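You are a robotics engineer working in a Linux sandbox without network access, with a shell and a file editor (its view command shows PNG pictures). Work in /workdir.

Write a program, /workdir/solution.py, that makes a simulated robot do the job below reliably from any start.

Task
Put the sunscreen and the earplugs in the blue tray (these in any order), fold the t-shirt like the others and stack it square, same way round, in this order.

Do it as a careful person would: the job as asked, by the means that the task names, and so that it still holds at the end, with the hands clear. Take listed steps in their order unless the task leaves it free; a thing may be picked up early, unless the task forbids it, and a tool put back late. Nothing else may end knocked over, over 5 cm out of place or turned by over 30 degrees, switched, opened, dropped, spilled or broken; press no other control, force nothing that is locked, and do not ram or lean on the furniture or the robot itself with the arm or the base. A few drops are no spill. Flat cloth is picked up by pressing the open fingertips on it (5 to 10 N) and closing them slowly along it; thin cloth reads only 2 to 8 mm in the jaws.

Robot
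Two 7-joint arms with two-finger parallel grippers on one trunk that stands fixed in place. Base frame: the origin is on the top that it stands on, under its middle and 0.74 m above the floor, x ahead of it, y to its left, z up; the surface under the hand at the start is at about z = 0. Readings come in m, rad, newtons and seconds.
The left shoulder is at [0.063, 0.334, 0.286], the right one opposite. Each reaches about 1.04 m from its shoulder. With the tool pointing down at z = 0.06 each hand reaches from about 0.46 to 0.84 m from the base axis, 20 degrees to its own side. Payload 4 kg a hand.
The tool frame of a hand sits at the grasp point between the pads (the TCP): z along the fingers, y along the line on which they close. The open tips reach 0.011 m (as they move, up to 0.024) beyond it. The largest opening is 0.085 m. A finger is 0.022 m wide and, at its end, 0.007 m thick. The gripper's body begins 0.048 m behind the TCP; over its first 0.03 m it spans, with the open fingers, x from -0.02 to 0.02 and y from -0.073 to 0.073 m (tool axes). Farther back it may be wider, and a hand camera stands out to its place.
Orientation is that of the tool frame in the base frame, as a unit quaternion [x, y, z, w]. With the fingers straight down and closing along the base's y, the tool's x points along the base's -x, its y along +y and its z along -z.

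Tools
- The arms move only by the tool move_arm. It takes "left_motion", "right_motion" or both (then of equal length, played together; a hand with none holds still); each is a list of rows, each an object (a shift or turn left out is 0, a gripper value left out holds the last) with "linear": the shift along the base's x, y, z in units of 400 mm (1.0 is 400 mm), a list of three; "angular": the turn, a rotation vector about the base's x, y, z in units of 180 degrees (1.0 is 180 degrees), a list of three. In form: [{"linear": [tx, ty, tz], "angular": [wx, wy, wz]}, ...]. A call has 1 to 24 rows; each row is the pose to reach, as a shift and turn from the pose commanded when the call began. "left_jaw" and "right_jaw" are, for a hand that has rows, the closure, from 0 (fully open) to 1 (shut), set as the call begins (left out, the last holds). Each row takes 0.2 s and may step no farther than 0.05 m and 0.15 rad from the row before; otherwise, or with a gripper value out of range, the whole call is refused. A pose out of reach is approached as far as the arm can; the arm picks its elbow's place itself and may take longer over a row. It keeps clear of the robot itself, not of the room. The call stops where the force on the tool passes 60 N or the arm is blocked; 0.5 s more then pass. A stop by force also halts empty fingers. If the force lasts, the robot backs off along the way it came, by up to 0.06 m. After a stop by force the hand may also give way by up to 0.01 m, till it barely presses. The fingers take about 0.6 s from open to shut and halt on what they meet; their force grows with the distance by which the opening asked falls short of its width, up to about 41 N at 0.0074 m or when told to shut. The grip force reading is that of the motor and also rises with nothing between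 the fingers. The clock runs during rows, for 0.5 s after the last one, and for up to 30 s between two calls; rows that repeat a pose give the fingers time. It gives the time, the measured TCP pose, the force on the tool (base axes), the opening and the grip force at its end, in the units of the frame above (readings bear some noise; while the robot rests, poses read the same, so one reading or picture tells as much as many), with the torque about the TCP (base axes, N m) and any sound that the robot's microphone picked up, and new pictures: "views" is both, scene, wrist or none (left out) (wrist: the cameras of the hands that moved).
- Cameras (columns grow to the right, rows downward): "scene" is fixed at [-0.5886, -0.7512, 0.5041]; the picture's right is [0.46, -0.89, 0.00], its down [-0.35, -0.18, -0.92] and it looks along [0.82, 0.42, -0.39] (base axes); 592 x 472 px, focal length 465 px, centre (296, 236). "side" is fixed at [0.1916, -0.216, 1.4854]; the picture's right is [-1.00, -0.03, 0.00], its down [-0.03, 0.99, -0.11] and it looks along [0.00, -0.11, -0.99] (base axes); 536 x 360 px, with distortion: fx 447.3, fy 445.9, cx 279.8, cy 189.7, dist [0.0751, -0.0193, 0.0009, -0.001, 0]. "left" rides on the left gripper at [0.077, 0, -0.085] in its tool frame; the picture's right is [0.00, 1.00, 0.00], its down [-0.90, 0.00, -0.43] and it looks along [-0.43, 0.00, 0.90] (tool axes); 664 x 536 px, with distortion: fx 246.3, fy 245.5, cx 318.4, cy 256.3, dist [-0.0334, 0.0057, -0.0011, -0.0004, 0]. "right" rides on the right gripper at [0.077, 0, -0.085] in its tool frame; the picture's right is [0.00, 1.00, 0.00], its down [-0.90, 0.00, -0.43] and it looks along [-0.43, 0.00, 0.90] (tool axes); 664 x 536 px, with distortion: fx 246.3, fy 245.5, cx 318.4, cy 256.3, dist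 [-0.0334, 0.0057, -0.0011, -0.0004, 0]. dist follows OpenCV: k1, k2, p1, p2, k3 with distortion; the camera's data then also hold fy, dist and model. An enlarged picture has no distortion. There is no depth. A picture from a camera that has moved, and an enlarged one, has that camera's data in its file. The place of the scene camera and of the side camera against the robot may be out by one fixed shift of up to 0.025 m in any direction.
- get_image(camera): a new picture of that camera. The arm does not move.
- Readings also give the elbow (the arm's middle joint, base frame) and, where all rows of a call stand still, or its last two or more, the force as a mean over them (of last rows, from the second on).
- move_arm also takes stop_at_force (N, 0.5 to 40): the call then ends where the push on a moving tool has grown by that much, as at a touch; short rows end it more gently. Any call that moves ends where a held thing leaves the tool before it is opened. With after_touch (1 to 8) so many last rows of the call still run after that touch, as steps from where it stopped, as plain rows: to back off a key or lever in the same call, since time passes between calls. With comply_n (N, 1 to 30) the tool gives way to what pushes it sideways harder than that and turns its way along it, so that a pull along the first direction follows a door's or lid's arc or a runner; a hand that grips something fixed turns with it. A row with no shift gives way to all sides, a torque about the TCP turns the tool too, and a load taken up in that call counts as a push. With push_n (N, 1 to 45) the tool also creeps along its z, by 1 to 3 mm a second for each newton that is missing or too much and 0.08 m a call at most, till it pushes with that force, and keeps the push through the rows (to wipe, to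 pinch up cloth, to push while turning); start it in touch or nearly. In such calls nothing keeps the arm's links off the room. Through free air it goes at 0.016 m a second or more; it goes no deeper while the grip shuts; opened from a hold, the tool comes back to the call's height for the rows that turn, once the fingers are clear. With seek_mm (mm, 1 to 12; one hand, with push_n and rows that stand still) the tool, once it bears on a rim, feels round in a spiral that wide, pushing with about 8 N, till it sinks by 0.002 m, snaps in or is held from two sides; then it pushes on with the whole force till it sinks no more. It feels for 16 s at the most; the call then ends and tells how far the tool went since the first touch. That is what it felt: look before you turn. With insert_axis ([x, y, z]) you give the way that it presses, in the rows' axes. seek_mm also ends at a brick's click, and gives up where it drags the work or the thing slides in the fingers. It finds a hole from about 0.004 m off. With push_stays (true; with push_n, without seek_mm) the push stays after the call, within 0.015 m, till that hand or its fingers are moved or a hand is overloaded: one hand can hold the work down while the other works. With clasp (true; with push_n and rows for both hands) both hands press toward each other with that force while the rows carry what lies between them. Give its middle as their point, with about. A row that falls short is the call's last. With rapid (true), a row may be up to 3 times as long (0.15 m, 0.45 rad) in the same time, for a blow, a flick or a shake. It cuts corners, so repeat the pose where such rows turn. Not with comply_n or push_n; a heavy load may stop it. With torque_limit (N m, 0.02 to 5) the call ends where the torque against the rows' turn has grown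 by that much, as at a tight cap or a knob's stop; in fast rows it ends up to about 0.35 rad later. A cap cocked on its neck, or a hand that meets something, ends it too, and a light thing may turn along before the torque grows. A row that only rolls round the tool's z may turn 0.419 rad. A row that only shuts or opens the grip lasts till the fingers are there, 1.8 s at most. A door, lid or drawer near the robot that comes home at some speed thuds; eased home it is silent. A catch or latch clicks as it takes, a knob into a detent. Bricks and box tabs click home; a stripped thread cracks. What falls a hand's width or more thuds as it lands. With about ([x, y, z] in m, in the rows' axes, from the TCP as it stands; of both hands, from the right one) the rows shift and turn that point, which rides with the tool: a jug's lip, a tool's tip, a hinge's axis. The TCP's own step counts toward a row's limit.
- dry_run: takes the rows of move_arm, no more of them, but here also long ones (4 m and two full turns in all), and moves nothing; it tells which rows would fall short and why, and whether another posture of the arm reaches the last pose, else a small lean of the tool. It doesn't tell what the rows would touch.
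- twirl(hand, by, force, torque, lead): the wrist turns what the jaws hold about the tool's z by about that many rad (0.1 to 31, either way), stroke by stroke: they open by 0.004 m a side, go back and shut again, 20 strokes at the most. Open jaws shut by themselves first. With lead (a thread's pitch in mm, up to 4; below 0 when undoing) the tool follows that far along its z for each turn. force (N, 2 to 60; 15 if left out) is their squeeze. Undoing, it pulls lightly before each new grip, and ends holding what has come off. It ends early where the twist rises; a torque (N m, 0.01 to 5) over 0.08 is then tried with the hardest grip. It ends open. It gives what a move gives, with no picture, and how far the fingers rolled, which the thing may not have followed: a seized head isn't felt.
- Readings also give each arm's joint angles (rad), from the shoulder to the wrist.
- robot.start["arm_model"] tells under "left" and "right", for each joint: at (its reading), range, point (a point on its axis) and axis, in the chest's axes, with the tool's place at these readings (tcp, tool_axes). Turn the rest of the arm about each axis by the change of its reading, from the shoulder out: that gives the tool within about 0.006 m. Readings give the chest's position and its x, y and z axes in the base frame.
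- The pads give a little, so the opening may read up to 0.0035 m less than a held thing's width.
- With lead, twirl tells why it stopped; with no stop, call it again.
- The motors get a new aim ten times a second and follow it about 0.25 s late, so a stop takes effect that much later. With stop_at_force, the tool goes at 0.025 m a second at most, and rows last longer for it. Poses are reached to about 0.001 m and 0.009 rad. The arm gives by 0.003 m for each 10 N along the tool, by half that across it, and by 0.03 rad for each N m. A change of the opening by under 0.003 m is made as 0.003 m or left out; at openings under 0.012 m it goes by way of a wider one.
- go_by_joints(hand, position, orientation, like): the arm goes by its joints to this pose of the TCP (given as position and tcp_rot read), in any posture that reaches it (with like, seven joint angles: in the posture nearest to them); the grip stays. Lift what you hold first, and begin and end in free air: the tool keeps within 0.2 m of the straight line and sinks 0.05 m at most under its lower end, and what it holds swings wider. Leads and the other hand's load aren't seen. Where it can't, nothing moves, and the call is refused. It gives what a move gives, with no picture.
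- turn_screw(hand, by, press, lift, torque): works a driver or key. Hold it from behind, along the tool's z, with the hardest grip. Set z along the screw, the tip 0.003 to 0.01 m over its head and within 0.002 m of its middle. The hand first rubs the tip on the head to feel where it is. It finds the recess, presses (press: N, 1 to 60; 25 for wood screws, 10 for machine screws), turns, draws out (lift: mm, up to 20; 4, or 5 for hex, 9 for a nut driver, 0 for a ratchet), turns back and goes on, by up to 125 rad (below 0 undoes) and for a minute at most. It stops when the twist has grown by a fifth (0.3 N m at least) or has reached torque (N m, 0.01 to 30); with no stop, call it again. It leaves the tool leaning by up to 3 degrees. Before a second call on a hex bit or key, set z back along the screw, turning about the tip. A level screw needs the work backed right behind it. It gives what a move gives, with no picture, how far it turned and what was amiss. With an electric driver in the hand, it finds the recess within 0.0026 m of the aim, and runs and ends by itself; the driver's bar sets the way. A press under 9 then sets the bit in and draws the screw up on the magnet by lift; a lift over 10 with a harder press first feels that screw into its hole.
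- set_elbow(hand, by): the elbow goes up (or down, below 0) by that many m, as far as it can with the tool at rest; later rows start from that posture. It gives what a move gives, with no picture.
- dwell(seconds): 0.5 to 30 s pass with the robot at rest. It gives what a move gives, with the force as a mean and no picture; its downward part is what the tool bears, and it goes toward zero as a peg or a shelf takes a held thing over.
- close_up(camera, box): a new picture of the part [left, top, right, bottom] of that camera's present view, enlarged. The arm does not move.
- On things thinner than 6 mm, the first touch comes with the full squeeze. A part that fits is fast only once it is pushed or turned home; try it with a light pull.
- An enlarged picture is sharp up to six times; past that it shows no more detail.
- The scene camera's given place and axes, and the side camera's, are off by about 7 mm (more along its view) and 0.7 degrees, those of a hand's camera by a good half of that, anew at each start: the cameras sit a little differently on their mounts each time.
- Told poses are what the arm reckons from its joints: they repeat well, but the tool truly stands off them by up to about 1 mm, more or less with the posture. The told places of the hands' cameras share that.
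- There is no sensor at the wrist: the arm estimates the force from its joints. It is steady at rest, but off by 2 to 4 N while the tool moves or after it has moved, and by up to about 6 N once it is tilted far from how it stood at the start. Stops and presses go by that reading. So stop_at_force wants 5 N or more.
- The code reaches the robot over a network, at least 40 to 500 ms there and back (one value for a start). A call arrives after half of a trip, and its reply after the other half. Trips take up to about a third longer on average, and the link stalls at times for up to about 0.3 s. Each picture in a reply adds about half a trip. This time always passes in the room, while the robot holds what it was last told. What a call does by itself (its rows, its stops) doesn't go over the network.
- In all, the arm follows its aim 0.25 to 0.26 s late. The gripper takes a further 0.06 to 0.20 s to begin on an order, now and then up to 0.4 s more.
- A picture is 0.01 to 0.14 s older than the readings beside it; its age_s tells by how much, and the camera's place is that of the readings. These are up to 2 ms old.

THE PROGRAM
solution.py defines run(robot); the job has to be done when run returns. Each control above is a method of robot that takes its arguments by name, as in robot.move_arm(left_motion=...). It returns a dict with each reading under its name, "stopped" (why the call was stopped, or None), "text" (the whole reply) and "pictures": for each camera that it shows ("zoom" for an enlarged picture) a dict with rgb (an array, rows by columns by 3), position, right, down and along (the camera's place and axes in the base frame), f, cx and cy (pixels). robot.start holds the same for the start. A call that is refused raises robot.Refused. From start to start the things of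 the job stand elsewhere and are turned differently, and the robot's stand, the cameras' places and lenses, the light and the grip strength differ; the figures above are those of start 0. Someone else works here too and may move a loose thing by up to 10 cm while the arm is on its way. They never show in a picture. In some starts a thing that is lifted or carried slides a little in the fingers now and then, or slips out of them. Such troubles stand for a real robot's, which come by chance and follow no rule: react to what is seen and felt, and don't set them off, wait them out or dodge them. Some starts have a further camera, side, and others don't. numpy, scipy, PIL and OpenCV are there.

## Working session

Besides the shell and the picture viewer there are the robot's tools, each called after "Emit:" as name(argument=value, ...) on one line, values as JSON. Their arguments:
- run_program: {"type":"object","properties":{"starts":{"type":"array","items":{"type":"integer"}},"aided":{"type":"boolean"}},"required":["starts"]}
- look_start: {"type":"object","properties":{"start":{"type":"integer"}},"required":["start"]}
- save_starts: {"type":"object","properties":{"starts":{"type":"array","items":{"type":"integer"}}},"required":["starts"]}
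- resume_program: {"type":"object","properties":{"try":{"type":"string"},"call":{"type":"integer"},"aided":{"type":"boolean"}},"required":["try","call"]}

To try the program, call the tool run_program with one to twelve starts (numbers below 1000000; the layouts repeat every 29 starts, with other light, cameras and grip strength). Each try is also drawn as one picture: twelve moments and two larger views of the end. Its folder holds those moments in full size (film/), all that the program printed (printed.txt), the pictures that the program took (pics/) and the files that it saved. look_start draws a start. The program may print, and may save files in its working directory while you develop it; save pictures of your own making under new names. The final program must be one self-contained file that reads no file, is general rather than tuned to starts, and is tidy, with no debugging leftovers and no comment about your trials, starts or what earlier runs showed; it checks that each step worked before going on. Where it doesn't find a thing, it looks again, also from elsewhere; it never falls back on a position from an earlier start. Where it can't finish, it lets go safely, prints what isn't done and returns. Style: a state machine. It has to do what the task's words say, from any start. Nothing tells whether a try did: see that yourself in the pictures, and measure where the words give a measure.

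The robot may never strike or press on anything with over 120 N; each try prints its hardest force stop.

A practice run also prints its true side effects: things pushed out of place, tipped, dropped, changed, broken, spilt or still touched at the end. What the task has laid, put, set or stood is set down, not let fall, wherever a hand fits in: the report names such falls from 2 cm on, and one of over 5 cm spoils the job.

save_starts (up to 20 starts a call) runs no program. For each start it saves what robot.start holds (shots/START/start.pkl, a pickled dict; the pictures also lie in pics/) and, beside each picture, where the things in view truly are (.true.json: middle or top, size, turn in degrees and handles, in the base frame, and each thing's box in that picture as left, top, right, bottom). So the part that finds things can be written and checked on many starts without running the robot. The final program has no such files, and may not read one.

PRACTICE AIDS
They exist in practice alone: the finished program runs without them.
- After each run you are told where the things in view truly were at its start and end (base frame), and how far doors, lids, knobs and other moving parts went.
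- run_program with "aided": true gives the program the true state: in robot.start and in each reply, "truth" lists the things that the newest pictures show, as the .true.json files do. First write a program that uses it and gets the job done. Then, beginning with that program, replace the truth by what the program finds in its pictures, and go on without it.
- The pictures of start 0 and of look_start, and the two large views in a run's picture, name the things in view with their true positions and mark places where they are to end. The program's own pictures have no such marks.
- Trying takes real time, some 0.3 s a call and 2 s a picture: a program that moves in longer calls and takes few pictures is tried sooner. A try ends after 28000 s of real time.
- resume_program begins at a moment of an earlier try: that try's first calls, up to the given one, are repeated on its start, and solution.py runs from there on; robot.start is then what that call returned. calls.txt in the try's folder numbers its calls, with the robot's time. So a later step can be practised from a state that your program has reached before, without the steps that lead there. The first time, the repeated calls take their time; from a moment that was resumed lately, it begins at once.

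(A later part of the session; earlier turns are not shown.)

Emit:
run_program(starts=[12], aided=true)

```text
start 12: the program ran to its end; ended at 153 s after 122 calls; force stops 0; side effects: none; picture: runs/010_start12/film.png
truly, at the start (base frame, m): sunscreen middle [0.144, 0.023, 0.056], turned -60.0 degrees; blue tray top [0.44, -0.33, 0.004], turned 90.0 degrees; earplugs middle [0.044, -0.189, 0.023], turned 64.0 degrees; orange t-shirt middle [0.407, 0.13, 0.011], its own corners (two of the hem, then the upper outer ends) [[0.639, -0.15, 0.002], [0.609, 0.327, 0.001], [0.286, 0.496, 0.009], [0.328, -0.193, 0.001]], the middle of its top edge [0.209, 0.162, 0.002], 65% lying open; blue tray middle [0.44, -0.33, 0.02], turned 90.0 degrees
truly, at the end (base frame, m): sunscreen middle [0.144, 0.023, 0.056], turned -60.0 degrees; blue tray top [0.44, -0.33, 0.004], turned 90.0 degrees; earplugs middle [0.044, -0.189, 0.023], turned 64.0 degrees; orange t-shirt middle [0.407, 0.13, 0.011], its own corners (two of the hem, then the upper outer ends) [[0.639, -0.15, 0.002], [0.609, 0.327, 0.001], [0.286, 0.496, 0.009], [0.328, -0.193, 0.001]], the middle of its top edge [0.209, 0.162, 0.002], 65% lying open; blue tray middle [0.44, -0.33, 0.02], turned 90.0 degrees
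```

```bash
cd /workdir; cut -c1-330 runs/010_start12/log.txt | sed 's/every row is in reach/OK/; s/F\[[^]]*\]//g'
```

```text
   q ([0.23, 0.44, -0.49, 1.47, 0.21, 1.28, 2.4], [0.23, 0.3, 0.67]) ([2.08, -0.72, 1.46, 1.69, 0.72, 1.55, 2.47], [0.2, -0.56, 0.61])
[1 t=8.2 w=11] joints | l [0.45, 0.28, 0.35]  o85.3 g0 | r [0.446, -0.362, 0.295]  o85.3 g0 
   want [ 0.19  0.19  0.09  1.5  -0.02  1.45 -0.11] 0.0 got [0.204, 0.194, 0.098, 1.503, -0.016, 1.449, -0.11]
[2 t=16.6 w=23] joints | l [0.45, 0.28, 0.35]  o85.3 g0 | r [0.45, -0.28, 0.35]  o85.3 g0 
   want [ 0.19  0.19  0.09  1.5  -0.02  1.45 -0.11] 0.0 got [0.229, 0.192, 0.129, 1.504, -0.024, 1.447, -0.101]
[3 t=19.9 w=28]  | l [0.36, 0.148, 0.15]  o50.5 g0 | r [0.6, 0.147, 0.149]  o50.5 g0 
   q ([0.56, 0.17, 0.04, 2.35, -0.11, 0.3, -0.41], [0.13, 0.3, 0.7]) ([0.6, 1.08, 0.02, 0.62, -0.33, 1.34, -0.56], [0.37, -0.13, 0.48])
A sw0 ty(180, 180) pile 0.4,0.45 d0.18 v8 own5 OK
A sw0 ty(180, 180) pile 0.4,0.45 d0.16 v12 own5 OK
A sw0 ty(180, 180) pile 0.4,0.45 d0.16 v20 own5 OK
A sw0 ty(180, 180) pile 0.4,0.45 d0.14 v20 own10 OK
A sw0 ty(180, 180) pile 0.45,0.45 d0.18 v8 own5 OK
A sw0 ty(180, 180) pile 0.45,0.45 d0.16 v12 own5 OK
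A sw0 ty(180, 180) pile 0.45,0.45 d0.16 v20 own5 OK
A sw0 ty(180, 180) pile 0.45,0.45 d0.14 v20 own10 OK
A sw0 ty(180, 180) pile 0.44,0.52 d0.18 v8 own5 OK
A sw0 ty(180, 180) pile 0.44,0.52 d0.16 v12 own5 OK
A sw0 ty(180, 180) pile 0.44,0.52 d0.16 v20 own5 left : row 5 (row 5: joint 6 at its end (1 is at the shoulder); short by 0.018 m and 0.052 rad; )
A sw0 ty(180, 180) pile 0.44,0.52 d0.14 v20 own10 left : row 5 (row 5: joint 6 at its end (1 is at the shoulder); short by 0.011 m and 0.035 rad; )
[4 t=28.8 w=51] joints | l [0.45, 0.28, 0.35]  o50.5 g0 | r [0.6, 0.146, 0.149]  o50.5 g0 
   want [ 0.19  0.19  0.09  1.5  -0.02  1.45 -0.11] 0.0 got [0.22, 0.187, 0.122, 1.511, -0.024, 1.44, -0.094]
[5 t=35.7 w=60] joints | l [0.45, 0.28, 0.35]  o50.5 g0 | r [0.45, -0.28, 0.35]  o50.5 g0 
   want [ 0.19  0.19  0.09  1.5  -0.02  1.45  1.46] 0.0 got [0.173, 0.192, 0.058, 1.504, -0.007, 1.447, 1.454]
[6 t=39.3 w=67]  | l [0.36, 0.147, 0.15]  o50.5 g0 | r [0.6, 0.148, 0.149]  o50.5 g0 
   q ([0.5, 0.18, -0.03, 2.34, -0.05, 0.31, -0.49], [0.13, 0.3, 0.7]) ([0.52, 1.1, -0.3, 0.62, -0.04, 1.32, 2.48], [0.39, -0.15, 0.48])
A sw0 ty(180, 360) pile 0.4,0.45 d0.18 v8 own5 OK
A sw0 ty(180, 360) pile 0.4,0.45 d0.16 v12 own5 OK
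A sw0 ty(180, 360) pile 0.4,0.45 d0.16 v20 own5 OK
A sw0 ty(180, 360) pile 0.4,0.45 d0.14 v20 own10 OK
A sw0 ty(180, 360) pile 0.45,0.45 d0.18 v8 own5 OK
A sw0 ty(180, 360) pile 0.45,0.45 d0.16 v12 own5 OK
A sw0 ty(180, 360) pile 0.45,0.45 d0.16 v20 own5 OK
A sw0 ty(180, 360) pile 0.45,0.45 d0.14 v20 own10 OK
A sw0 ty(180, 360) pile 0.44,0.52 d0.18 v8 own5 OK
A sw0 ty(180, 360) pile 0.44,0.52 d0.16 v12 own5 OK
A sw0 ty(180, 360) pile 0.44,0.52 d0.16 v20 own5 left : row 5 (row 5: joint 6 at its end (1 is at the shoulder); short by 0.017 m and 0.035 rad; )
A sw0 ty(180, 360) pile 0.44,0.52 d0.14 v20 own10 left : row 5 (row 5: joint 6 at its end (1 is at the shoulder); short by 0.006 m and 0.017 rad; )
[7 t=48.3 w=90] joints | l [0.45, 0.28, 0.35]  o50.5 g0 | r [0.6, 0.148, 0.15]  o50.0 g0 
   want [ 0.19  0.19  0.09  1.5  -0.02  1.45 -0.11] 0.0 got [0.211, 0.19, 0.11, 1.508, -0.021, 1.442, -0.105]
[8 t=56.8 w=101] joints | l [0.45, 0.28, 0.35]  o50.5 g0 | r [0.45, -0.28, 0.35]  o50.0 g0 
   want [ 0.19  0.19  0.09  1.5  -0.02  1.45 -0.11] 0.0 got [0.218, 0.19, 0.117, 1.508, -0.021, 1.443, -0.103]
[9 t=61.2 w=107]  | l [0.602, -0.276, 0.151]  o50.5 g0 | r [0.361, -0.277, 0.15]  o50.0 g0 
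   q ([0.72, 1.12, -0.02, 0.61, -0.35, 1.03, -0.67], [0.35, 0.08, 0.47]) ([0.12, 0.13, 0.13, 2.38, -0.43, 0.47, 0.39], [0.11, -0.33, 0.7])
B sw0 pile 0.357,0.296 d0.18 v8 own5 OK
B sw0 pile 0.357,0.296 d0.16 v12 own5 OK
B sw0 pile 0.357,0.296 d0.16 v20 own5 OK
B sw0 pile 0.357,0.296 d0.14 v20 own10 OK
B sw0 pile 0.45,0.32 d0.18 v8 own5 OK
B sw0 pile 0.45,0.32 d0.16 v12 own5 OK
B sw0 pile 0.45,0.32 d0.16 v20 own5 OK
B sw0 pile 0.45,0.32 d0.14 v20 own10 OK
B sw0 pile 0.377,0.365 d0.18 v8 own5 OK
B sw0 pile 0.377,0.365 d0.16 v12 own5 OK
B sw0 pile 0.377,0.365 d0.16 v20 own5 OK
B sw0 pile 0.377,0.365 d0.14 v20 own10 OK
B sw0 pile 0.343,0.242 d0.18 v8 own5 OK
B sw0 pile 0.343,0.242 d0.16 v12 own5 OK
B sw0 pile 0.343,0.242 d0.16 v20 own5 OK
B sw0 pile 0.343,0.242 d0.14 v20 own10 OK
[10 t=71.4 w=130] joints | l [0.45, 0.279, 0.35]  o50.5 g0 | r [0.361, -0.277, 0.15]  o50.0 g0 
   want [ 0.19  0.19  0.09  1.5  -0.02  1.45 -0.11] 0.0 got [0.22, 0.19, 0.117, 1.506, -0.021, 1.442, -0.105]
[11 t=75.2 w=134] joints | l [0.45, 0.28, 0.35]  o50.5 g0 | r [0.45, -0.28, 0.35]  o50.0 g0 
   want [ 0.19  0.19  0.09  1.5  -0.02  1.45 -0.11] 0.0 got [0.209, 0.194, 0.11, 1.504, -0.023, 1.447, -0.101]
B1 sw0 S[ 0.25 -0.39  0.  ] lean15 -150 left : row 6 (row 6: joint 6 at its end (1 is at the shoulder); short by 0.011 m and 0.035 rad; ) / right : row 6 (row 6: joint 6 at its end (1 is at the shoulder); short by 0.022 m and 0.07 rad; )
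B1 sw0 S[ 0.25 -0.39  0.  ] lean25 -150 left : row 6 (row 6: joint 6 at its end (1 is at the shoulder); short by 0.011 m and 0.035 rad; ) / right : row 6 (row 6: joint 6 at its end (1 is at the shoulder); short by 0.022 m and 0.07 rad; )
B1 sw0 S[ 0.25 -0.39  0.  ] lean25 -120 left : row 6 (row 6: joint 6 at its end (1 is at the shoulder); short by 0.011 m and 0.035 rad; ) / right : row 6 (row 6: joint 6 at its end (1 is at the shoulder); short by 0.022 m and 0.07 rad; )
B1 sw0 S[ 0.25 -0.39  0.  ] lean35 -120 left : row 6 (row 6: joint 6 at its end (1 is at the shoulder); short by 0.011 m and 0.035 rad; ) / right : row 6 (row 6: joint 6 at its end (1 is at the shoulder); short by 0.022 m and 0.07 rad; )
B1 sw0 S[ 0.25 -0.39  0.  ] lean25 -90 left : row 6 (row 6: joint 6 at its end (1 is at the shoulder); short by 0.011 m and 0.035 rad; ) / right : row 6 (row 6: joint 6 at its end (1 is at the shoulder); short by 0.022 m and 0.07 rad; )
B1 sw0 S[ 0.21 -0.43  0.  ] lean15 -150 left : row 6 (row 6: joint 6 at its end (1 is at the shoulder); short by 0.011 m and 0.035 rad; ) / right : row 6 (row 6: joint 6 at its end (1 is at the shoulder); short by 0.022 m and 0.07 rad; )
B1 sw0 S[ 0.21 -0.43  0.  ] lean25 -150 left : row 6 (row 6: joint 6 at its end (1 is at the shoulder); short by 0.011 m and 0.035 rad; ) / right : row 6 (row 6: joint 6 at its end (1 is at the shoulder); short by 0.022 m and 0.07 rad; )
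B1 sw0 S[ 0.21 -0.43  0.  ] lean25 -120 left : row 6 (row 6: joint 6 at its end (1 is at the shoulder); short by 0.011 m and 0.035 rad; ) / right : row 6 (row 6: joint 6 at its end (1 is at the shoulder); short by 0.022 m and 0.07 rad; )
B1 sw0 S[ 0.21 -0.43  0.  ] lean35 -120 left : row 6 (row 6: joint 6 at its end (1 is at the shoulder); short by 0.011 m and 0.035 rad; ) / right : row 6 (row 6: joint 6 at its end (1 is at the shoulder); short by 0.022 m and 0.07 rad; )
B1 sw0 S[ 0.21 -0.43  0.  ] lean25 -90 left : row 6 (row 6: joint 6 at its end (1 is at the shoulder); short by 0.017 m and 0.052 rad; ) / right : row 6 (row 6: joint 6 at its end (1 is at the shoulder); short by 0.022 m and 0.07 rad; )
[12 t=83.0 w=218] joints | l [0.45, 0.28, 0.35]  o50.5 g0 | r [0.45, -0.28, 0.35]  o50.0 g0 
   want [-0.63  0.36 -1.07  1.48  0.31  1.49 -0.44] 0.0 got [-0.588, 0.337, -1.004, 1.475, 0.284, 1.489, -0.419]
[13 t=86.9 w=224] joints | l [0.45, 0.28, 0.35]  o50.5 g0 | r [0.45, -0.28, 0.35]  o50.5 g0 
   want [-0.63  0.35 -1.07  1.48  0.31  1.49 -0.44] 0.0 got [-0.59, 0.337, -1.009, 1.475, 0.286, 1.491, -0.414]
[14 t=91.5 w=229]  | l [0.36, 0.147, 0.15]  o50.5 g0 | r [0.602, 0.147, 0.151]  o50.5 g0 
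   q ([0.04, 0.22, -0.56, 2.34, 0.36, 0.31, -0.89], [0.15, 0.33, 0.7]) ([0.4, 1.16, -0.78, 0.62, 0.43, 1.34, -0.83], [0.42, -0.18, 0.46])
A sw25 ty(180, 180) pile 0.4,0.45 d0.18 v8 own5 OK
A sw25 ty(180, 180) pile 0.4,0.45 d0.16 v12 own5 OK
A sw25 ty(180, 180) pile 0.4,0.45 d0.16 v20 own5 OK
A sw25 ty(180, 180) pile 0.4,0.45 d0.14 v20 own10 OK
A sw25 ty(180, 180) pile 0.45,0.45 d0.18 v8 own5 OK
A sw25 ty(180, 180) pile 0.45,0.45 d0.16 v12 own5 OK
A sw25 ty(180, 180) pile 0.45,0.45 d0.16 v20 own5 OK
A sw25 ty(180, 180) pile 0.45,0.45 d0.14 v20 own10 OK
A sw25 ty(180, 180) pile 0.44,0.52 d0.18 v8 own5 OK
A sw25 ty(180, 180) pile 0.44,0.52 d0.16 v12 own5 OK
A sw25 ty(180, 180) pile 0.44,0.52 d0.16 v20 own5 left : row 5 (row 5: joint 6 at its end (1 is at the shoulder); short by 0.02 m and 0.052 rad; )
A sw25 ty(180, 180) pile 0.44,0.52 d0.14 v20 own10 left : row 5 (row 5: joint 6 at its end (1 is at the shoulder); short by 0.016 m and 0.035 rad; )
[15 t=100.5 w=251] joints | l [0.451, 0.28, 0.35]  o50.5 g0 | r [0.601, 0.147, 0.151]  o50.5 g0 
   want [-0.63  0.36 -1.07  1.48  0.31  1.49 -0.44] 0.0 got [-0.59, 0.337, -1.005, 1.475, 0.286, 1.485, -0.414]
[16 t=108.0 w=261] joints | l [0.451, 0.28, 0.35]  o50.5 g0 | r [0.451, -0.28, 0.35]  o50.5 g0 
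   want [-0.63  0.35 -1.07  1.48  0.31  1.49  1.13] 0.0 got [-0.632, 0.361, -1.08, 1.475, 0.316, 1.496, 1.124]
[17 t=112.0 w=267]  | l [0.36, 0.146, 0.15]  o50.5 g0 | r [0.599, 0.147, 0.15]  o50.0 g0 
   q ([0.03, 0.22, -0.58, 2.33, 0.37, 0.32, -0.91], [0.15, 0.33, 0.7]) ([0.37, 1.23, -1.08, 0.61, 0.72, 1.4, 2.23], [0.43, -0.2, 0.43])
A sw25 ty(180, 360) pile 0.4,0.45 d0.18 v8 own5 OK
A sw25 ty(180, 360) pile 0.4,0.45 d0.16 v12 own5 OK
A sw25 ty(180, 360) pile 0.4,0.45 d0.16 v20 own5 OK
A sw25 ty(180, 360) pile 0.4,0.45 d0.14 v20 own10 OK
A sw25 ty(180, 360) pile 0.45,0.45 d0.18 v8 own5 OK
A sw25 ty(180, 360) pile 0.45,0.45 d0.16 v12 own5 OK
A sw25 ty(180, 360) pile 0.45,0.45 d0.16 v20 own5 OK
A sw25 ty(180, 360) pile 0.45,0.45 d0.14 v20 own10 OK
A sw25 ty(180, 360) pile 0.44,0.52 d0.18 v8 own5 OK
A sw25 ty(180, 360) pile 0.44,0.52 d0.16 v12 own5 OK
A sw25 ty(180, 360) pile 0.44,0.52 d0.16 v20 own5 left : row 5 (row 5: joint 6 at its end (1 is at the shoulder); short by 0.018 m and 0.035 rad; )
A sw25 ty(180, 360) pile 0.44,0.52 d0.14 v20 own10 OK
[18 t=121.1 w=289] joints | l [0.45, 0.28, 0.35]  o50.5 g0 | r [0.599, 0.147, 0.15]  o50.0 g0 
   want [-0.63  0.36 -1.07  1.48  0.31  1.49 -0.44] 0.0 got [-0.586, 0.326, -0.988, 1.48, 0.272, 1.477, -0.403]
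[19 t=129.8 w=300] joints | l [0.45, 0.28, 0.35]  o50.5 g0 | r [0.45, -0.28, 0.35]  o50.5 g0 
   want [-0.63  0.35 -1.07  1.48  0.31  1.49 -0.44] 0.0 got [-0.597, 0.339, -1.016, 1.477, 0.288, 1.487, -0.417]
[20 t=134.3 w=305]  | l [0.6, -0.276, 0.151]  o50.5 g0 | r [0.36, -0.276, 0.15]  o50.5 g0 
   q ([0.55, 1.21, -0.78, 0.59, 0.48, 1.04, -0.95], [0.4, 0.13, 0.44]) ([-0.77, 0.23, -0.89, 2.36, 0.06, 0.42, -0.13], [0.12, -0.4, 0.7])
B sw25 pile 0.357,0.296 d0.18 v8 own5 OK
B sw25 pile 0.357,0.296 d0.16 v12 own5 OK
B sw25 pile 0.357,0.296 d0.16 v20 own5 OK
B sw25 pile 0.357,0.296 d0.14 v20 own10 OK
B sw25 pile 0.45,0.32 d0.18 v8 own5 OK
B sw25 pile 0.45,0.32 d0.16 v12 own5 OK
B sw25 pile 0.45,0.32 d0.16 v20 own5 OK
B sw25 pile 0.45,0.32 d0.14 v20 own10 OK
B sw25 pile 0.377,0.365 d0.18 v8 own5 OK
B sw25 pile 0.377,0.365 d0.16 v12 own5 OK
B sw25 pile 0.377,0.365 d0.16 v20 own5 OK
B sw25 pile 0.377,0.365 d0.14 v20 own10 OK
B sw25 pile 0.343,0.242 d0.18 v8 own5 OK
B sw25 pile 0.343,0.242 d0.16 v12 own5 OK
B sw25 pile 0.343,0.242 d0.16 v20 own5 OK
B sw25 pile 0.343,0.242 d0.14 v20 own10 OK
[21 t=145.0 w=327] joints | l [0.45, 0.28, 0.35]  o50.5 g0 | r [0.36, -0.276, 0.15]  o50.5 g0 
   want [-0.63  0.36 -1.07  1.48  0.31  1.49 -0.44] 0.0 got [-0.588, 0.332, -0.993, 1.477, 0.272, 1.482, -0.4]
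[22 t=149.2 w=333] joints | l [0.45, 0.28, 0.35]  o50.5 g0 | r [0.45, -0.28, 0.35]  o50.0 g0 
   want [-0.63  0.35 -1.07  1.48  0.31  1.49 -0.44] 0.0 got [-0.588, 0.33, -0.993, 1.478, 0.274, 1.482, -0.407]
B1 sw25 S[ 0.25 -0.39  0.  ] lean15 -150 left : row 6 (row 6: joint 6 at its end (1 is at the shoulder); short by 0.005 m and 0.017 rad; ) / right : row 6 (row 6: joint 6 at its end (1 is at the shoulder); short by 0.022 m and 0.07 rad; )
B1 sw25 S[ 0.25 -0.39  0.  ] lean25 -150 left : row 6 (row 6: joint 6 at its end (1 is at the shoulder); short by 0.005 m and 0.017 rad; ) / right : row 6 (row 6: joint 6 at its end (1 is at the shoulder); short by 0.022 m and 0.07 rad; )
B1 sw25 S[ 0.25 -0.39  0.  ] lean25 -120 left : row 6 (row 6: joint 6 at its end (1 is at the shoulder); short by 0.005 m and 0.017 rad; ) / right : row 6 (row 6: joint 6 at its end (1 is at the shoulder); short by 0.022 m and 0.07 rad; )
B1 sw25 S[ 0.25 -0.39  0.  ] lean35 -120 left : row 6 (row 6: joint 6 at its end (1 is at the shoulder); short by 0.005 m and 0.017 rad; ) / right : row 6 (row 6: joint 6 at its end (1 is at the shoulder); short by 0.022 m and 0.07 rad; )
B1 sw25 S[ 0.25 -0.39  0.  ] lean25 -90 left : row 6 (row 6: joint 6 at its end (1 is at the shoulder); short by 0.005 m and 0.017 rad; ) / right : row 6 (row 6: joint 6 at its end (1 is at the shoulder); short by 0.022 m and 0.07 rad; )
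B1 sw25 S[ 0.21 -0.43  0.  ] lean15 -150 left : row 6 (row 6: joint 6 at its end (1 is at the shoulder); short by 0.005 m and 0.017 rad; ) / right : row 6 (row 6: joint 6 at its end (1 is at the shoulder); short by 0.022 m and 0.07 rad; )
B1 sw25 S[ 0.21 -0.43  0.  ] lean25 -150 left : row 6 (row 6: joint 6 at its end (1 is at the shoulder); short by 0.005 m and 0.017 rad; ) / right : row 6 (row 6: joint 6 at its end (1 is at the shoulder); short by 0.022 m and 0.07 rad; )
B1 sw25 S[ 0.21 -0.43  0.  ] lean25 -120 left : row 6 (row 6: joint 6 at its end (1 is at the shoulder); short by 0.005 m and 0.017 rad; ) / right : row 6 (row 6: joint 6 at its end (1 is at the shoulder); short by 0.022 m and 0.07 rad; )
B1 sw25 S[ 0.21 -0.43  0.  ] lean35 -120 left : row 6 (row 6: joint 6 at its end (1 is at the shoulder); short by 0.005 m and 0.017 rad; ) / right : row 6 (row 6: joint 6 at its end (1 is at the shoulder); short by 0.022 m and 0.07 rad; )
B1 sw25 S[ 0.21 -0.43  0.  ] lean25 -90 left : row 6 (row 6: joint 6 at its end (1 is at the shoulder); short by 0.005 m and 0.017 rad; ) / right : row 6 (row 6: joint 6 at its end (1 is at the shoulder); short by 0.022 m and 0.07 rad; )
```

```bash
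cd /workdir; ls; ls dev runs; cat dev/lib0.py; cat solution.py
```

```text
dev
pics
runs
shots
solution.py
start0
dev:
__pycache__
cam.py
lib0.py
lock_e2_0
lock_e2_1
lock_e2_2
lock_e3_0
lock_e3_1
lock_e3_10
lock_e3_11
lock_e3_2
lock_e3_3
lock_e3_4
lock_e3_5
lock_e3_6
lock_e3_7
lock_e3_8
lock_e3_9
lock_e4_0
lock_e4_1
lock_e4_10
lock_e4_11
lock_e4_2
lock_e4_3
lock_e4_4
lock_e4_5
lock_e4_6
lock_e4_7
lock_e4_8
lock_e4_9
lock_e5_0
lock_e5_1
lock_e5_10
lock_e5_11
lock_e5_2
lock_e5_3
lock_e5_4
lock_e5_5
lock_e5_6
lock_e5_7
lock_e5_8
lock_e5_9
m_left_a.png
m_left_b.png
m_right_a.png
m_right_b.png
m_scene_a.png
m_scene_b.png
m_side_a.png
m_side_b.png
mm.py
mont.py
o.png
o1.png
top.py
vt.py
vv.py

runs:
003_start9
004_start19
005_start19
005_start48
005_start77
006_start106
006_start135
006_start164
006_start19
006_start193
006_start222
006_start251
006_start280
006_start309
006_start338
006_start48
006_start77
007_start106
007_start135
007_start164
007_start19
007_start193
007_start222
007_start251
007_start280
007_start309
007_start338
007_start48
007_start77
008_start19
009_start106
009_start135
009_start164
009_start19
009_start193
009_start222
009_start251
009_start280
009_start309
009_start338
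009_start48
009_start77
010_start12
import numpy as np, time
from scipy.spatial.transform import Rotation as Rot, Slerp
DOWN=Rot.from_quat([0,1,0,0])
def down(yaw=0.0,lean=0.0,toward=0.0):
    """fingers down, turned by yaw (deg), tips leaning by lean (deg) toward azimuth"""
    a=np.radians(toward)
    return Rot.from_rotvec(np.radians(lean)*np.array([np.sin(a),-np.cos(a),0]))*Rot.from_euler('z',yaw,degrees=True)*DOWN
H=('left','right')
class Rig:
    def __init__(s,robot):
        s.robot=robot; s.r=robot.start; s.cmd={}; s.sync(); s.t0=time.time(); s.n=0; s.f=open('log.txt','w')
    def sync(s,hands=H):
        for h in hands: s.cmd[h]=(np.array(s.r[h+'_position'],float),Rot.from_quat(s.r[h+'_tcp_rot']))
    def pos(s,h): return np.array(s.r[h+'_position'],float)
    def log(s,tag=''):
        r=s.r
        print(f"[{s.n} t={r['t']:.1f} w={time.time()-s.t0:.0f}] {tag}",*(f"| {h[0]} {np.round(r[h+'_position'],3).tolist()} F{np.round(r[h+'_contact_force'],1).tolist()} o{r[h+'_opening']*1000:.1f} g{r[h+'_gripper_force']:.0f}" for h in H), r['stopped'] or '',*[l for l in r['text'].split('\n') if not l.startswith(('t:','left_','right_','chest','left joints','right joints','pictures','truth'))],flush=True,file=s.f)
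    def rows(s,poses,jaw=None,tag='',**kw):
        a={}
        for h,ps in poses.items():
            p0,R0=s.cmd[h]
            a[h+'_motion']=[{'linear':((np.asarray(p)-p0)/0.4).tolist(),'angular':((R*R0.inv()).as_rotvec()/np.pi).tolist()} for p,R in ps]
        for h,j in (jaw or {}).items(): a[h+'_jaw']=float(j)
        s.r=s.robot.move_arm(**a,**kw); s.n+=1
        for h,ps in poses.items():
            s.cmd[h]=(np.asarray(ps[-1][0],float),ps[-1][1])
            if s.r['stopped'] or 'push_n' in kw or np.linalg.norm(s.pos(h)-s.cmd[h][0])>0.006:
                s.sync([h])
        s.log(tag)
        return s.r
    def cut(s,ways,step,ang):
        n=len(next(iter(ways.values()))); out={h:[] for h in ways}; cur={h:s.cmd[h] for h in ways}
        for k in range(n):
            nxt={h:(np.asarray(w[k][0],float),w[k][1] if w[k][1] is not None else cur[h][1]) for h,w in ways.items()}
            m=max(1,*[int(np.ceil(max(np.linalg.norm(nxt[h][0]-cur[h][0])/step,(nxt[h][1]*cur[h][1].inv()).magnitude()/ang))) for h in ways])
            for h in ways:
                rv=(nxt[h][1]*cur[h][1].inv()).as_rotvec()
                for i in range(1,m+1):
                    out[h].append((cur[h][0]+(nxt[h][0]-cur[h][0])*i/m,Rot.from_rotvec(rv*i/m)*cur[h][1]))
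            cur=nxt
        return out
    def path(s,ways,step=0.04,ang=0.13,jaw=None,tag='',**kw):
        """ways: hand -> list of (p,R or None), equal length"""
        views=kw.pop('views',None); s.short=False
        while True:
            out=s.cut(ways,step*1.001,ang*1.001); N=len(next(iter(out.values())))
            n=N if N<=24 else min(24,(N+1)//2)
            k=dict(kw)
            if views and n==N: k['views']=views
            s.rows({h:o[:n] for h,o in out.items()},jaw=jaw,tag=tag,**k); jaw=None
            if 'out of reach' in s.r['text']: s.short=True
            if s.r['stopped'] or n==N or s.short: break
            ways={h:o[n:] for h,o in out.items()}
        return s.r
    def dry(s,ways):
        a={}
        for h,ps in ways.items():
            p0,R0=s.cmd[h]
            a[h+'_motion']=[{'linear':((np.asarray(p)-p0)/0.4).tolist(),'angular':((R*R0.inv()).as_rotvec()/np.pi).tolist()} for p,R in ps]
        return s.robot.dry_run(**a)
    def go(s,left=None,right=None,**kw):
        return s.path({h:[w] for h,w in (('left',left),('right',right)) if w is not None},**kw)
    def still(s,hands,n=1,**kw):
        return s.rows({h:[s.cmd[h]]*n for h in hands},**kw)
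    def pic(s,*cams):
        out=[]
        for c in cams:
            r=s.robot.get_image(camera=c); s.n+=1; out.append(r['pictures'][c]); s.last=r
        return out
def shirt_truth(r):
    t=r.get('truth')
    if isinstance(t,dict): t=t.get('things',t)
    for x in t or []:
        if x['name']=='orange t-shirt': return x
SH={'left':np.array([0.06,0.33,0.286]),'right':np.array([0.06,-0.33,0.286])}
WR=0.3095
Z=np.array([0,0,1.])
def V(*a): return np.array(a,float)
def unit(v): return v/np.linalg.norm(v)
def pose(h,p,yaw,lean=0.0,toward=0.0,lo=0.29,hi=0.70):
    """tool orientation nearest the wanted one that keeps the wrist inside the arm's comfortable shell"""
    p=np.asarray(p,float); R=down(yaw,lean,toward); z=R.apply(Z)
    d=p-SH[h]; D=np.linalg.norm(d); e=d/D
    w=np.linalg.norm(d-WR*z); t=np.clip(w,lo,hi)
    if t!=w:
        c=np.clip((D*D+WR*WR-t*t)/(2*D*WR),-1,1)
        a=np.arccos(np.clip(z@e,-1,1))-np.arccos(c)
        R=Rot.from_rotvec(unit(np.cross(z,e))*a)*R
    return p,R
def variant(name):
    import os
    for i in range(100):
        try: os.close(os.open(f'/workdir/dev/lock_{name}_{i}',os.O_CREAT|os.O_EXCL)); print('variant',i,'wall',time.strftime('%H:%M:%S')); return i
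        except FileExistsError: pass
def lookpose(h,cam,yaw):
    """tool pose that puts the hand's camera at cam, looking straight down"""
    R=down(yaw,25.5,yaw+180)
    return np.asarray(cam,float)-R.apply([0.077,0,-0.085]),R

def J(mm): return 1-mm/85.3
def pinch(g,hands,force=5):
    g.still(hands,6,push_n=force,tag='press')
    g.still(hands,1,push_n=force,jaw={h:1.0 for h in hands},tag='close')
def pair(m,d,a,ty,lean=0,toward=0,dz=0):
    """left hand at m+e*d/2, right at m-e*d/2, e at azimuth a"""
    e=V(np.cos(np.radians(a)),np.sin(np.radians(a)),0); m=np.asarray(m,float)
    return {'left':pose('left',m+e*d/2+Z*dz,ty,lean,toward),'right':pose('right',m-e*d/2,ty,lean,toward)}
def seq(g,l,**kw): return g.path({h:[w[h] for w in l] for h in l[0]},**kw)
def tr(g,tag=''):
    T=shirt_truth(g.r)
    if T: print(tag,'own',T['own_corners'],'neck',T['neck'],'top',T['top_z'],'open',T['lies_open'],'corners',T['corners'],{k:v for k,v in T.items() if k not in('own_corners','neck','top_z','lies_open','corners','name','centre')},file=g.f,flush=True)
    return T

def vee(m,d,a,ty,v=0.0,own=0.0,lean=0.0,toward=0.0):
    """left hand at m+e*d/2, right at m-e*d/2; wrists spread by v along e and by own along y (deg)"""
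    e=V(np.cos(np.radians(a)),np.sin(np.radians(a)),0); m=np.asarray(m,float); out={}
    for h,sg,t in (('left',1,ty if np.isscalar(ty) else ty[0]),('right',-1,ty if np.isscalar(ty) else ty[1])):
        l=-sg*(e*v+V(0,own,0))+lean*V(np.cos(np.radians(toward)),np.sin(np.radians(toward)),0)
        out[h]=pose(h,m+sg*e*d/2,t,np.linalg.norm(l),np.degrees(np.arctan2(l[1],l[0])))
    return out
def ways(l): return {h:[w[h] for w in l] for h in l[0]}
def strip(g,robot,c=0.06):
    T=shirt_truth(robot.start)
    hr,hl=[np.array(q)*[1,1,0] for q in T['own_corners'][:2]]; neck=np.array(T['neck'])*[1,1,0]
    u=unit(hl-hr); v=V(u[1],-u[0],0); yaw=np.degrees(np.arctan2(v[1],v[0]))
    Hp=hr+u*0.097-v*0.017; Sp=neck-u*0.143+v*0.024
    ops={'left':J(52),'right':J(40)}
    g.go(left=pose('left',Hp+Z*0.09,yaw),right=pose('right',Sp+Z*0.09,yaw),jaw=ops,tag='above',step=0.048)
    g.go(left=pose('left',Hp+Z*0.03,yaw),right=pose('right',Sp+Z*0.03,yaw),tag='near')
    pinch(g,H,5)
    m0=(Hp+Sp)/2; d0=np.linalg.norm(Hp-Sp); a0=np.degrees(np.arctan2(*(Hp-Sp)[1::-1]))
    d=0.636
    seq(g,[pair(m0+Z*0.12,d0+0.03,a0,yaw),pair(V(m0[0]+0.05,c-0.05,0.35),d0+0.08,a0+25,a0+25),pair(V(0.52,c,0.52),0.56,55,55,15),pair(V(0.55,c,0.54),0.62,90,90,25)],step=0.048,tag='lift')
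    seq(g,[pair(V(0.55,c,0.53),d,90,90,25)]*2+[pair(V(0.55,c,0.51),d,90,90,25),pair(V(0.43,c,0.40),d,90,90,10),pair(V(0.305,c,0.315),d,90,90)],step=0.03,tag='lay')
    seq(g,[pair(V(0.39,c,0.25),d,90,90),pair(V(0.51,c,0.13),d,90,90),pair(V(0.605,c,0.033),d,90,90)],step=0.025,tag='lay')
    g.still(H,1,jaw={'left':J(52),'right':J(52)},tag='open')
    seq(g,[pair(V(0.605,c,0.1),d,90,90),{'left':pose('left',V(0.5,c+0.2,0.42),180),'right':pose('right',V(0.5,c-0.25,0.42),180)}],step=0.048,ang=0.148,views='wrist')
    return tr(g,'strip')
from scipy.optimize import least_squares
class Arm:
    def __init__(s,start,h):
        m=start['arm_model'][h]; s.h=h
        s.at=np.array(m['at']); s.rng=np.array(m['range']); s.pt=np.array(m['point'])+start['chest position']; s.ax=np.array(m['axis'])
        s.tcp=np.array(m['tcp'])+start['chest position']; s.axes=np.array(m['tool_axes']).T
    def fk(s,q):
        Rs=Rot.from_rotvec(s.ax*(q-s.at)[:,None]).as_matrix(); R=np.eye(3); t=np.zeros(3); pts=[]
        for Ri,p in zip(Rs,s.pt):
            pts.append(R@p+t); t=t+R@(p-Ri@p); R=R@Ri
        return R@s.tcp+t,R@s.axes,np.array(pts)
    def ik(s,p,R,swivel=0.0):
        """swivel: elbow outward, deg"""
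        sg=1 if s.h=='left' else -1
        w=p-WR*R.apply(Z); d=w-SH[s.h]; az=np.arctan2(d[1],d[0]); side=V(-np.sin(az),np.cos(az),0)*sg
        up=np.cross(unit(d),side*sg); n=side*np.cos(np.radians(swivel))-up*np.sin(np.radians(swivel))
        x=R.apply([1,0,0]); roll=np.arctan2(x@side*sg,x@V(np.cos(az),np.sin(az),0)+x[2]*0.7)
        M=R.as_matrix()
        def f(q):
            a,b,pts=s.fk(q)
            return np.r_[a-p,0.3*(b-M).ravel(),0.3*(pts[3]-SH[s.h])@n]
        q0=np.clip([-sg*az,0.5,0,1.4,0,1.2,-sg*roll],s.rng[:,0]+.01,s.rng[:,1]-.01)
        r=least_squares(f,q0,bounds=s.rng.T,max_nfev=40)
        return r.x,np.linalg.norm(r.fun)
def joints(g,h,p,R,swivel=0.0,tag='joints'):
    q,e=Arm(g.robot.start,h).ik(np.asarray(p,float),R,swivel)
    try: g.r=g.robot.go_by_joints(hand=h,position=list(map(float,p)),orientation=R.as_quat().tolist(),like=q.tolist())
    except g.robot.Refused as x: print('REFUSED',h,x,file=g.f); return False
    g.n+=1; g.sync([h]); g.log(tag); print('   want',np.round(q,2),round(e,4),'got',g.r[h+'_joint angles'],file=g.f,flush=True)
    return True
def qlog(g): print('   q',*[(np.round(g.r[h+'_joint angles'],2).tolist(),np.round(g.r[h+'_elbow'],2).tolist()) for h in H],file=g.f,flush=True)
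import sys; sys.path.insert(0,'/workdir/dev')
from lib0 import *
def E(a): return V(np.cos(np.radians(a)),np.sin(np.radians(a)),0)
def run(robot):
    g=Rig(robot); qlog(g)
    def t(tag,l):
        r=g.dry(ways(l)); print(tag,r['text'][:420].replace('\n',' / ').replace('the arm would meet','meet').replace('hand would fall short','').replace('another posture of the arm reaches the last pose','').replace('no clear posture reaches the last pose from here',''),file=g.f,flush=True)
    def home(yl=180,yr=180,sw=0):
        joints(g,'left',*pose('left',V(0.45,0.28,0.35),yl),sw); joints(g,'right',*pose('right',V(0.45,-0.28,0.35),yr),sw)
    def carry(y0,a0,ty,d,v,own,px,py,pyaw):
        m=V(0.48,y0,0); f=E(pyaw-90); s=V(px,py,0)-f*0.17; e=V(px,py,0)+f*0.165; da=pyaw-a0; ty=np.array(ty,float)
        P=lambda p,k,o: vee(p,d,a0+da*k,ty+da*k,v,o)
        return [P(m+Z*0.03,0,own),P(m+Z*0.47,0,own),P((2*m+s)/3+Z*0.47,0.4,own*.8),P((m+2*s)/3+Z*0.47,0.8,own*.4),P(s+Z*0.47,1,0),P(s+Z*0.42,1,0),P((s+e)/2+Z*0.25,1,0),P(e+Z*0.08,1,0)]
    for sw in (0,25):
      for ty in ((180,180),(180,360)):
        home(180,180 if ty[1]==180 else 270,sw)
        seq(g,[vee(V(0.48,0.1,0.25),0.4,135,(180,(ty[1]+180)/2+(45 if ty[1]>180 else 0)),10,10),vee(V(0.48,0.147,0.15),0.24,180,ty,15,10)],step=0.048,ang=0.148,jaw={h:J(50) for h in H}); qlog(g)
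        for px,py in ((0.40,0.45),(0.45,0.45),(0.44,0.52)):
            for d,v,own in ((0.18,8,5),(0.16,12,5),(0.16,20,5),(0.14,20,10)):
                t(f'A sw{sw} ty{ty} pile {px},{py} d{d} v{v} own{own}',carry(0.147,180,ty,d,v,own,px,py,90))
      home(180,180,sw)
      seq(g,[vee(V(0.48,-0.15,0.25),0.4,45,180,10,10),vee(V(0.48,-0.277,0.15),0.24,0,180,15,10)],step=0.048,ang=0.148); qlog(g)
      for px,py,pyaw in ((0.357,0.296,93),(0.45,0.32,87),(0.377,0.365,100),(0.343,0.242,92)):
        for d,v,own in ((0.18,8,5),(0.16,12,5),(0.16,20,5),(0.14,20,10)):
            t(f'B sw{sw} pile {px},{py} d{d} v{v} own{own}',carry(-0.277,0,(180,180),d,v,own,px,py,pyaw))
      home(180,180,sw)
      for S,Hh in ((V(0.25,-0.39,0),V(0.62,-0.46,0)),(V(0.21,-0.43,0),V(0.58,-0.5,0))):
        for lean,tow in ((15,-150),(25,-150),(25,-120),(35,-120),(25,-90)):
            ty=tow+360 if tow<-100 else 180
            l=[{'left':pose('left',V(0.35,-0.15,0.2),ty,lean,tow),'right':pose('right',Hh+Z*0.2,183)}]+[{'left':pose('left',S+Z*z,ty,lean,tow),'right':pose('right',Hh+Z*z,183)} for z in (0.1,0.025)]
            l+=[{'left':pose('left',S+V(0.03,0.1,0.12),ty-15,lean,tow),'right':pose('right',Hh+Z*0.12,170)},pair(V(0.45,-0.3,0.35),0.5,130,135),pair(V(0.41,-0.25,0.53),0.63,90,90),pair(V(0.655,-0.25,0.315),0.63,90,90),pair(V(0.355,-0.25,0.033),0.63,90,90)]
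            t(f'B1 sw{sw} S{S} lean{lean} {tow}',l)
```

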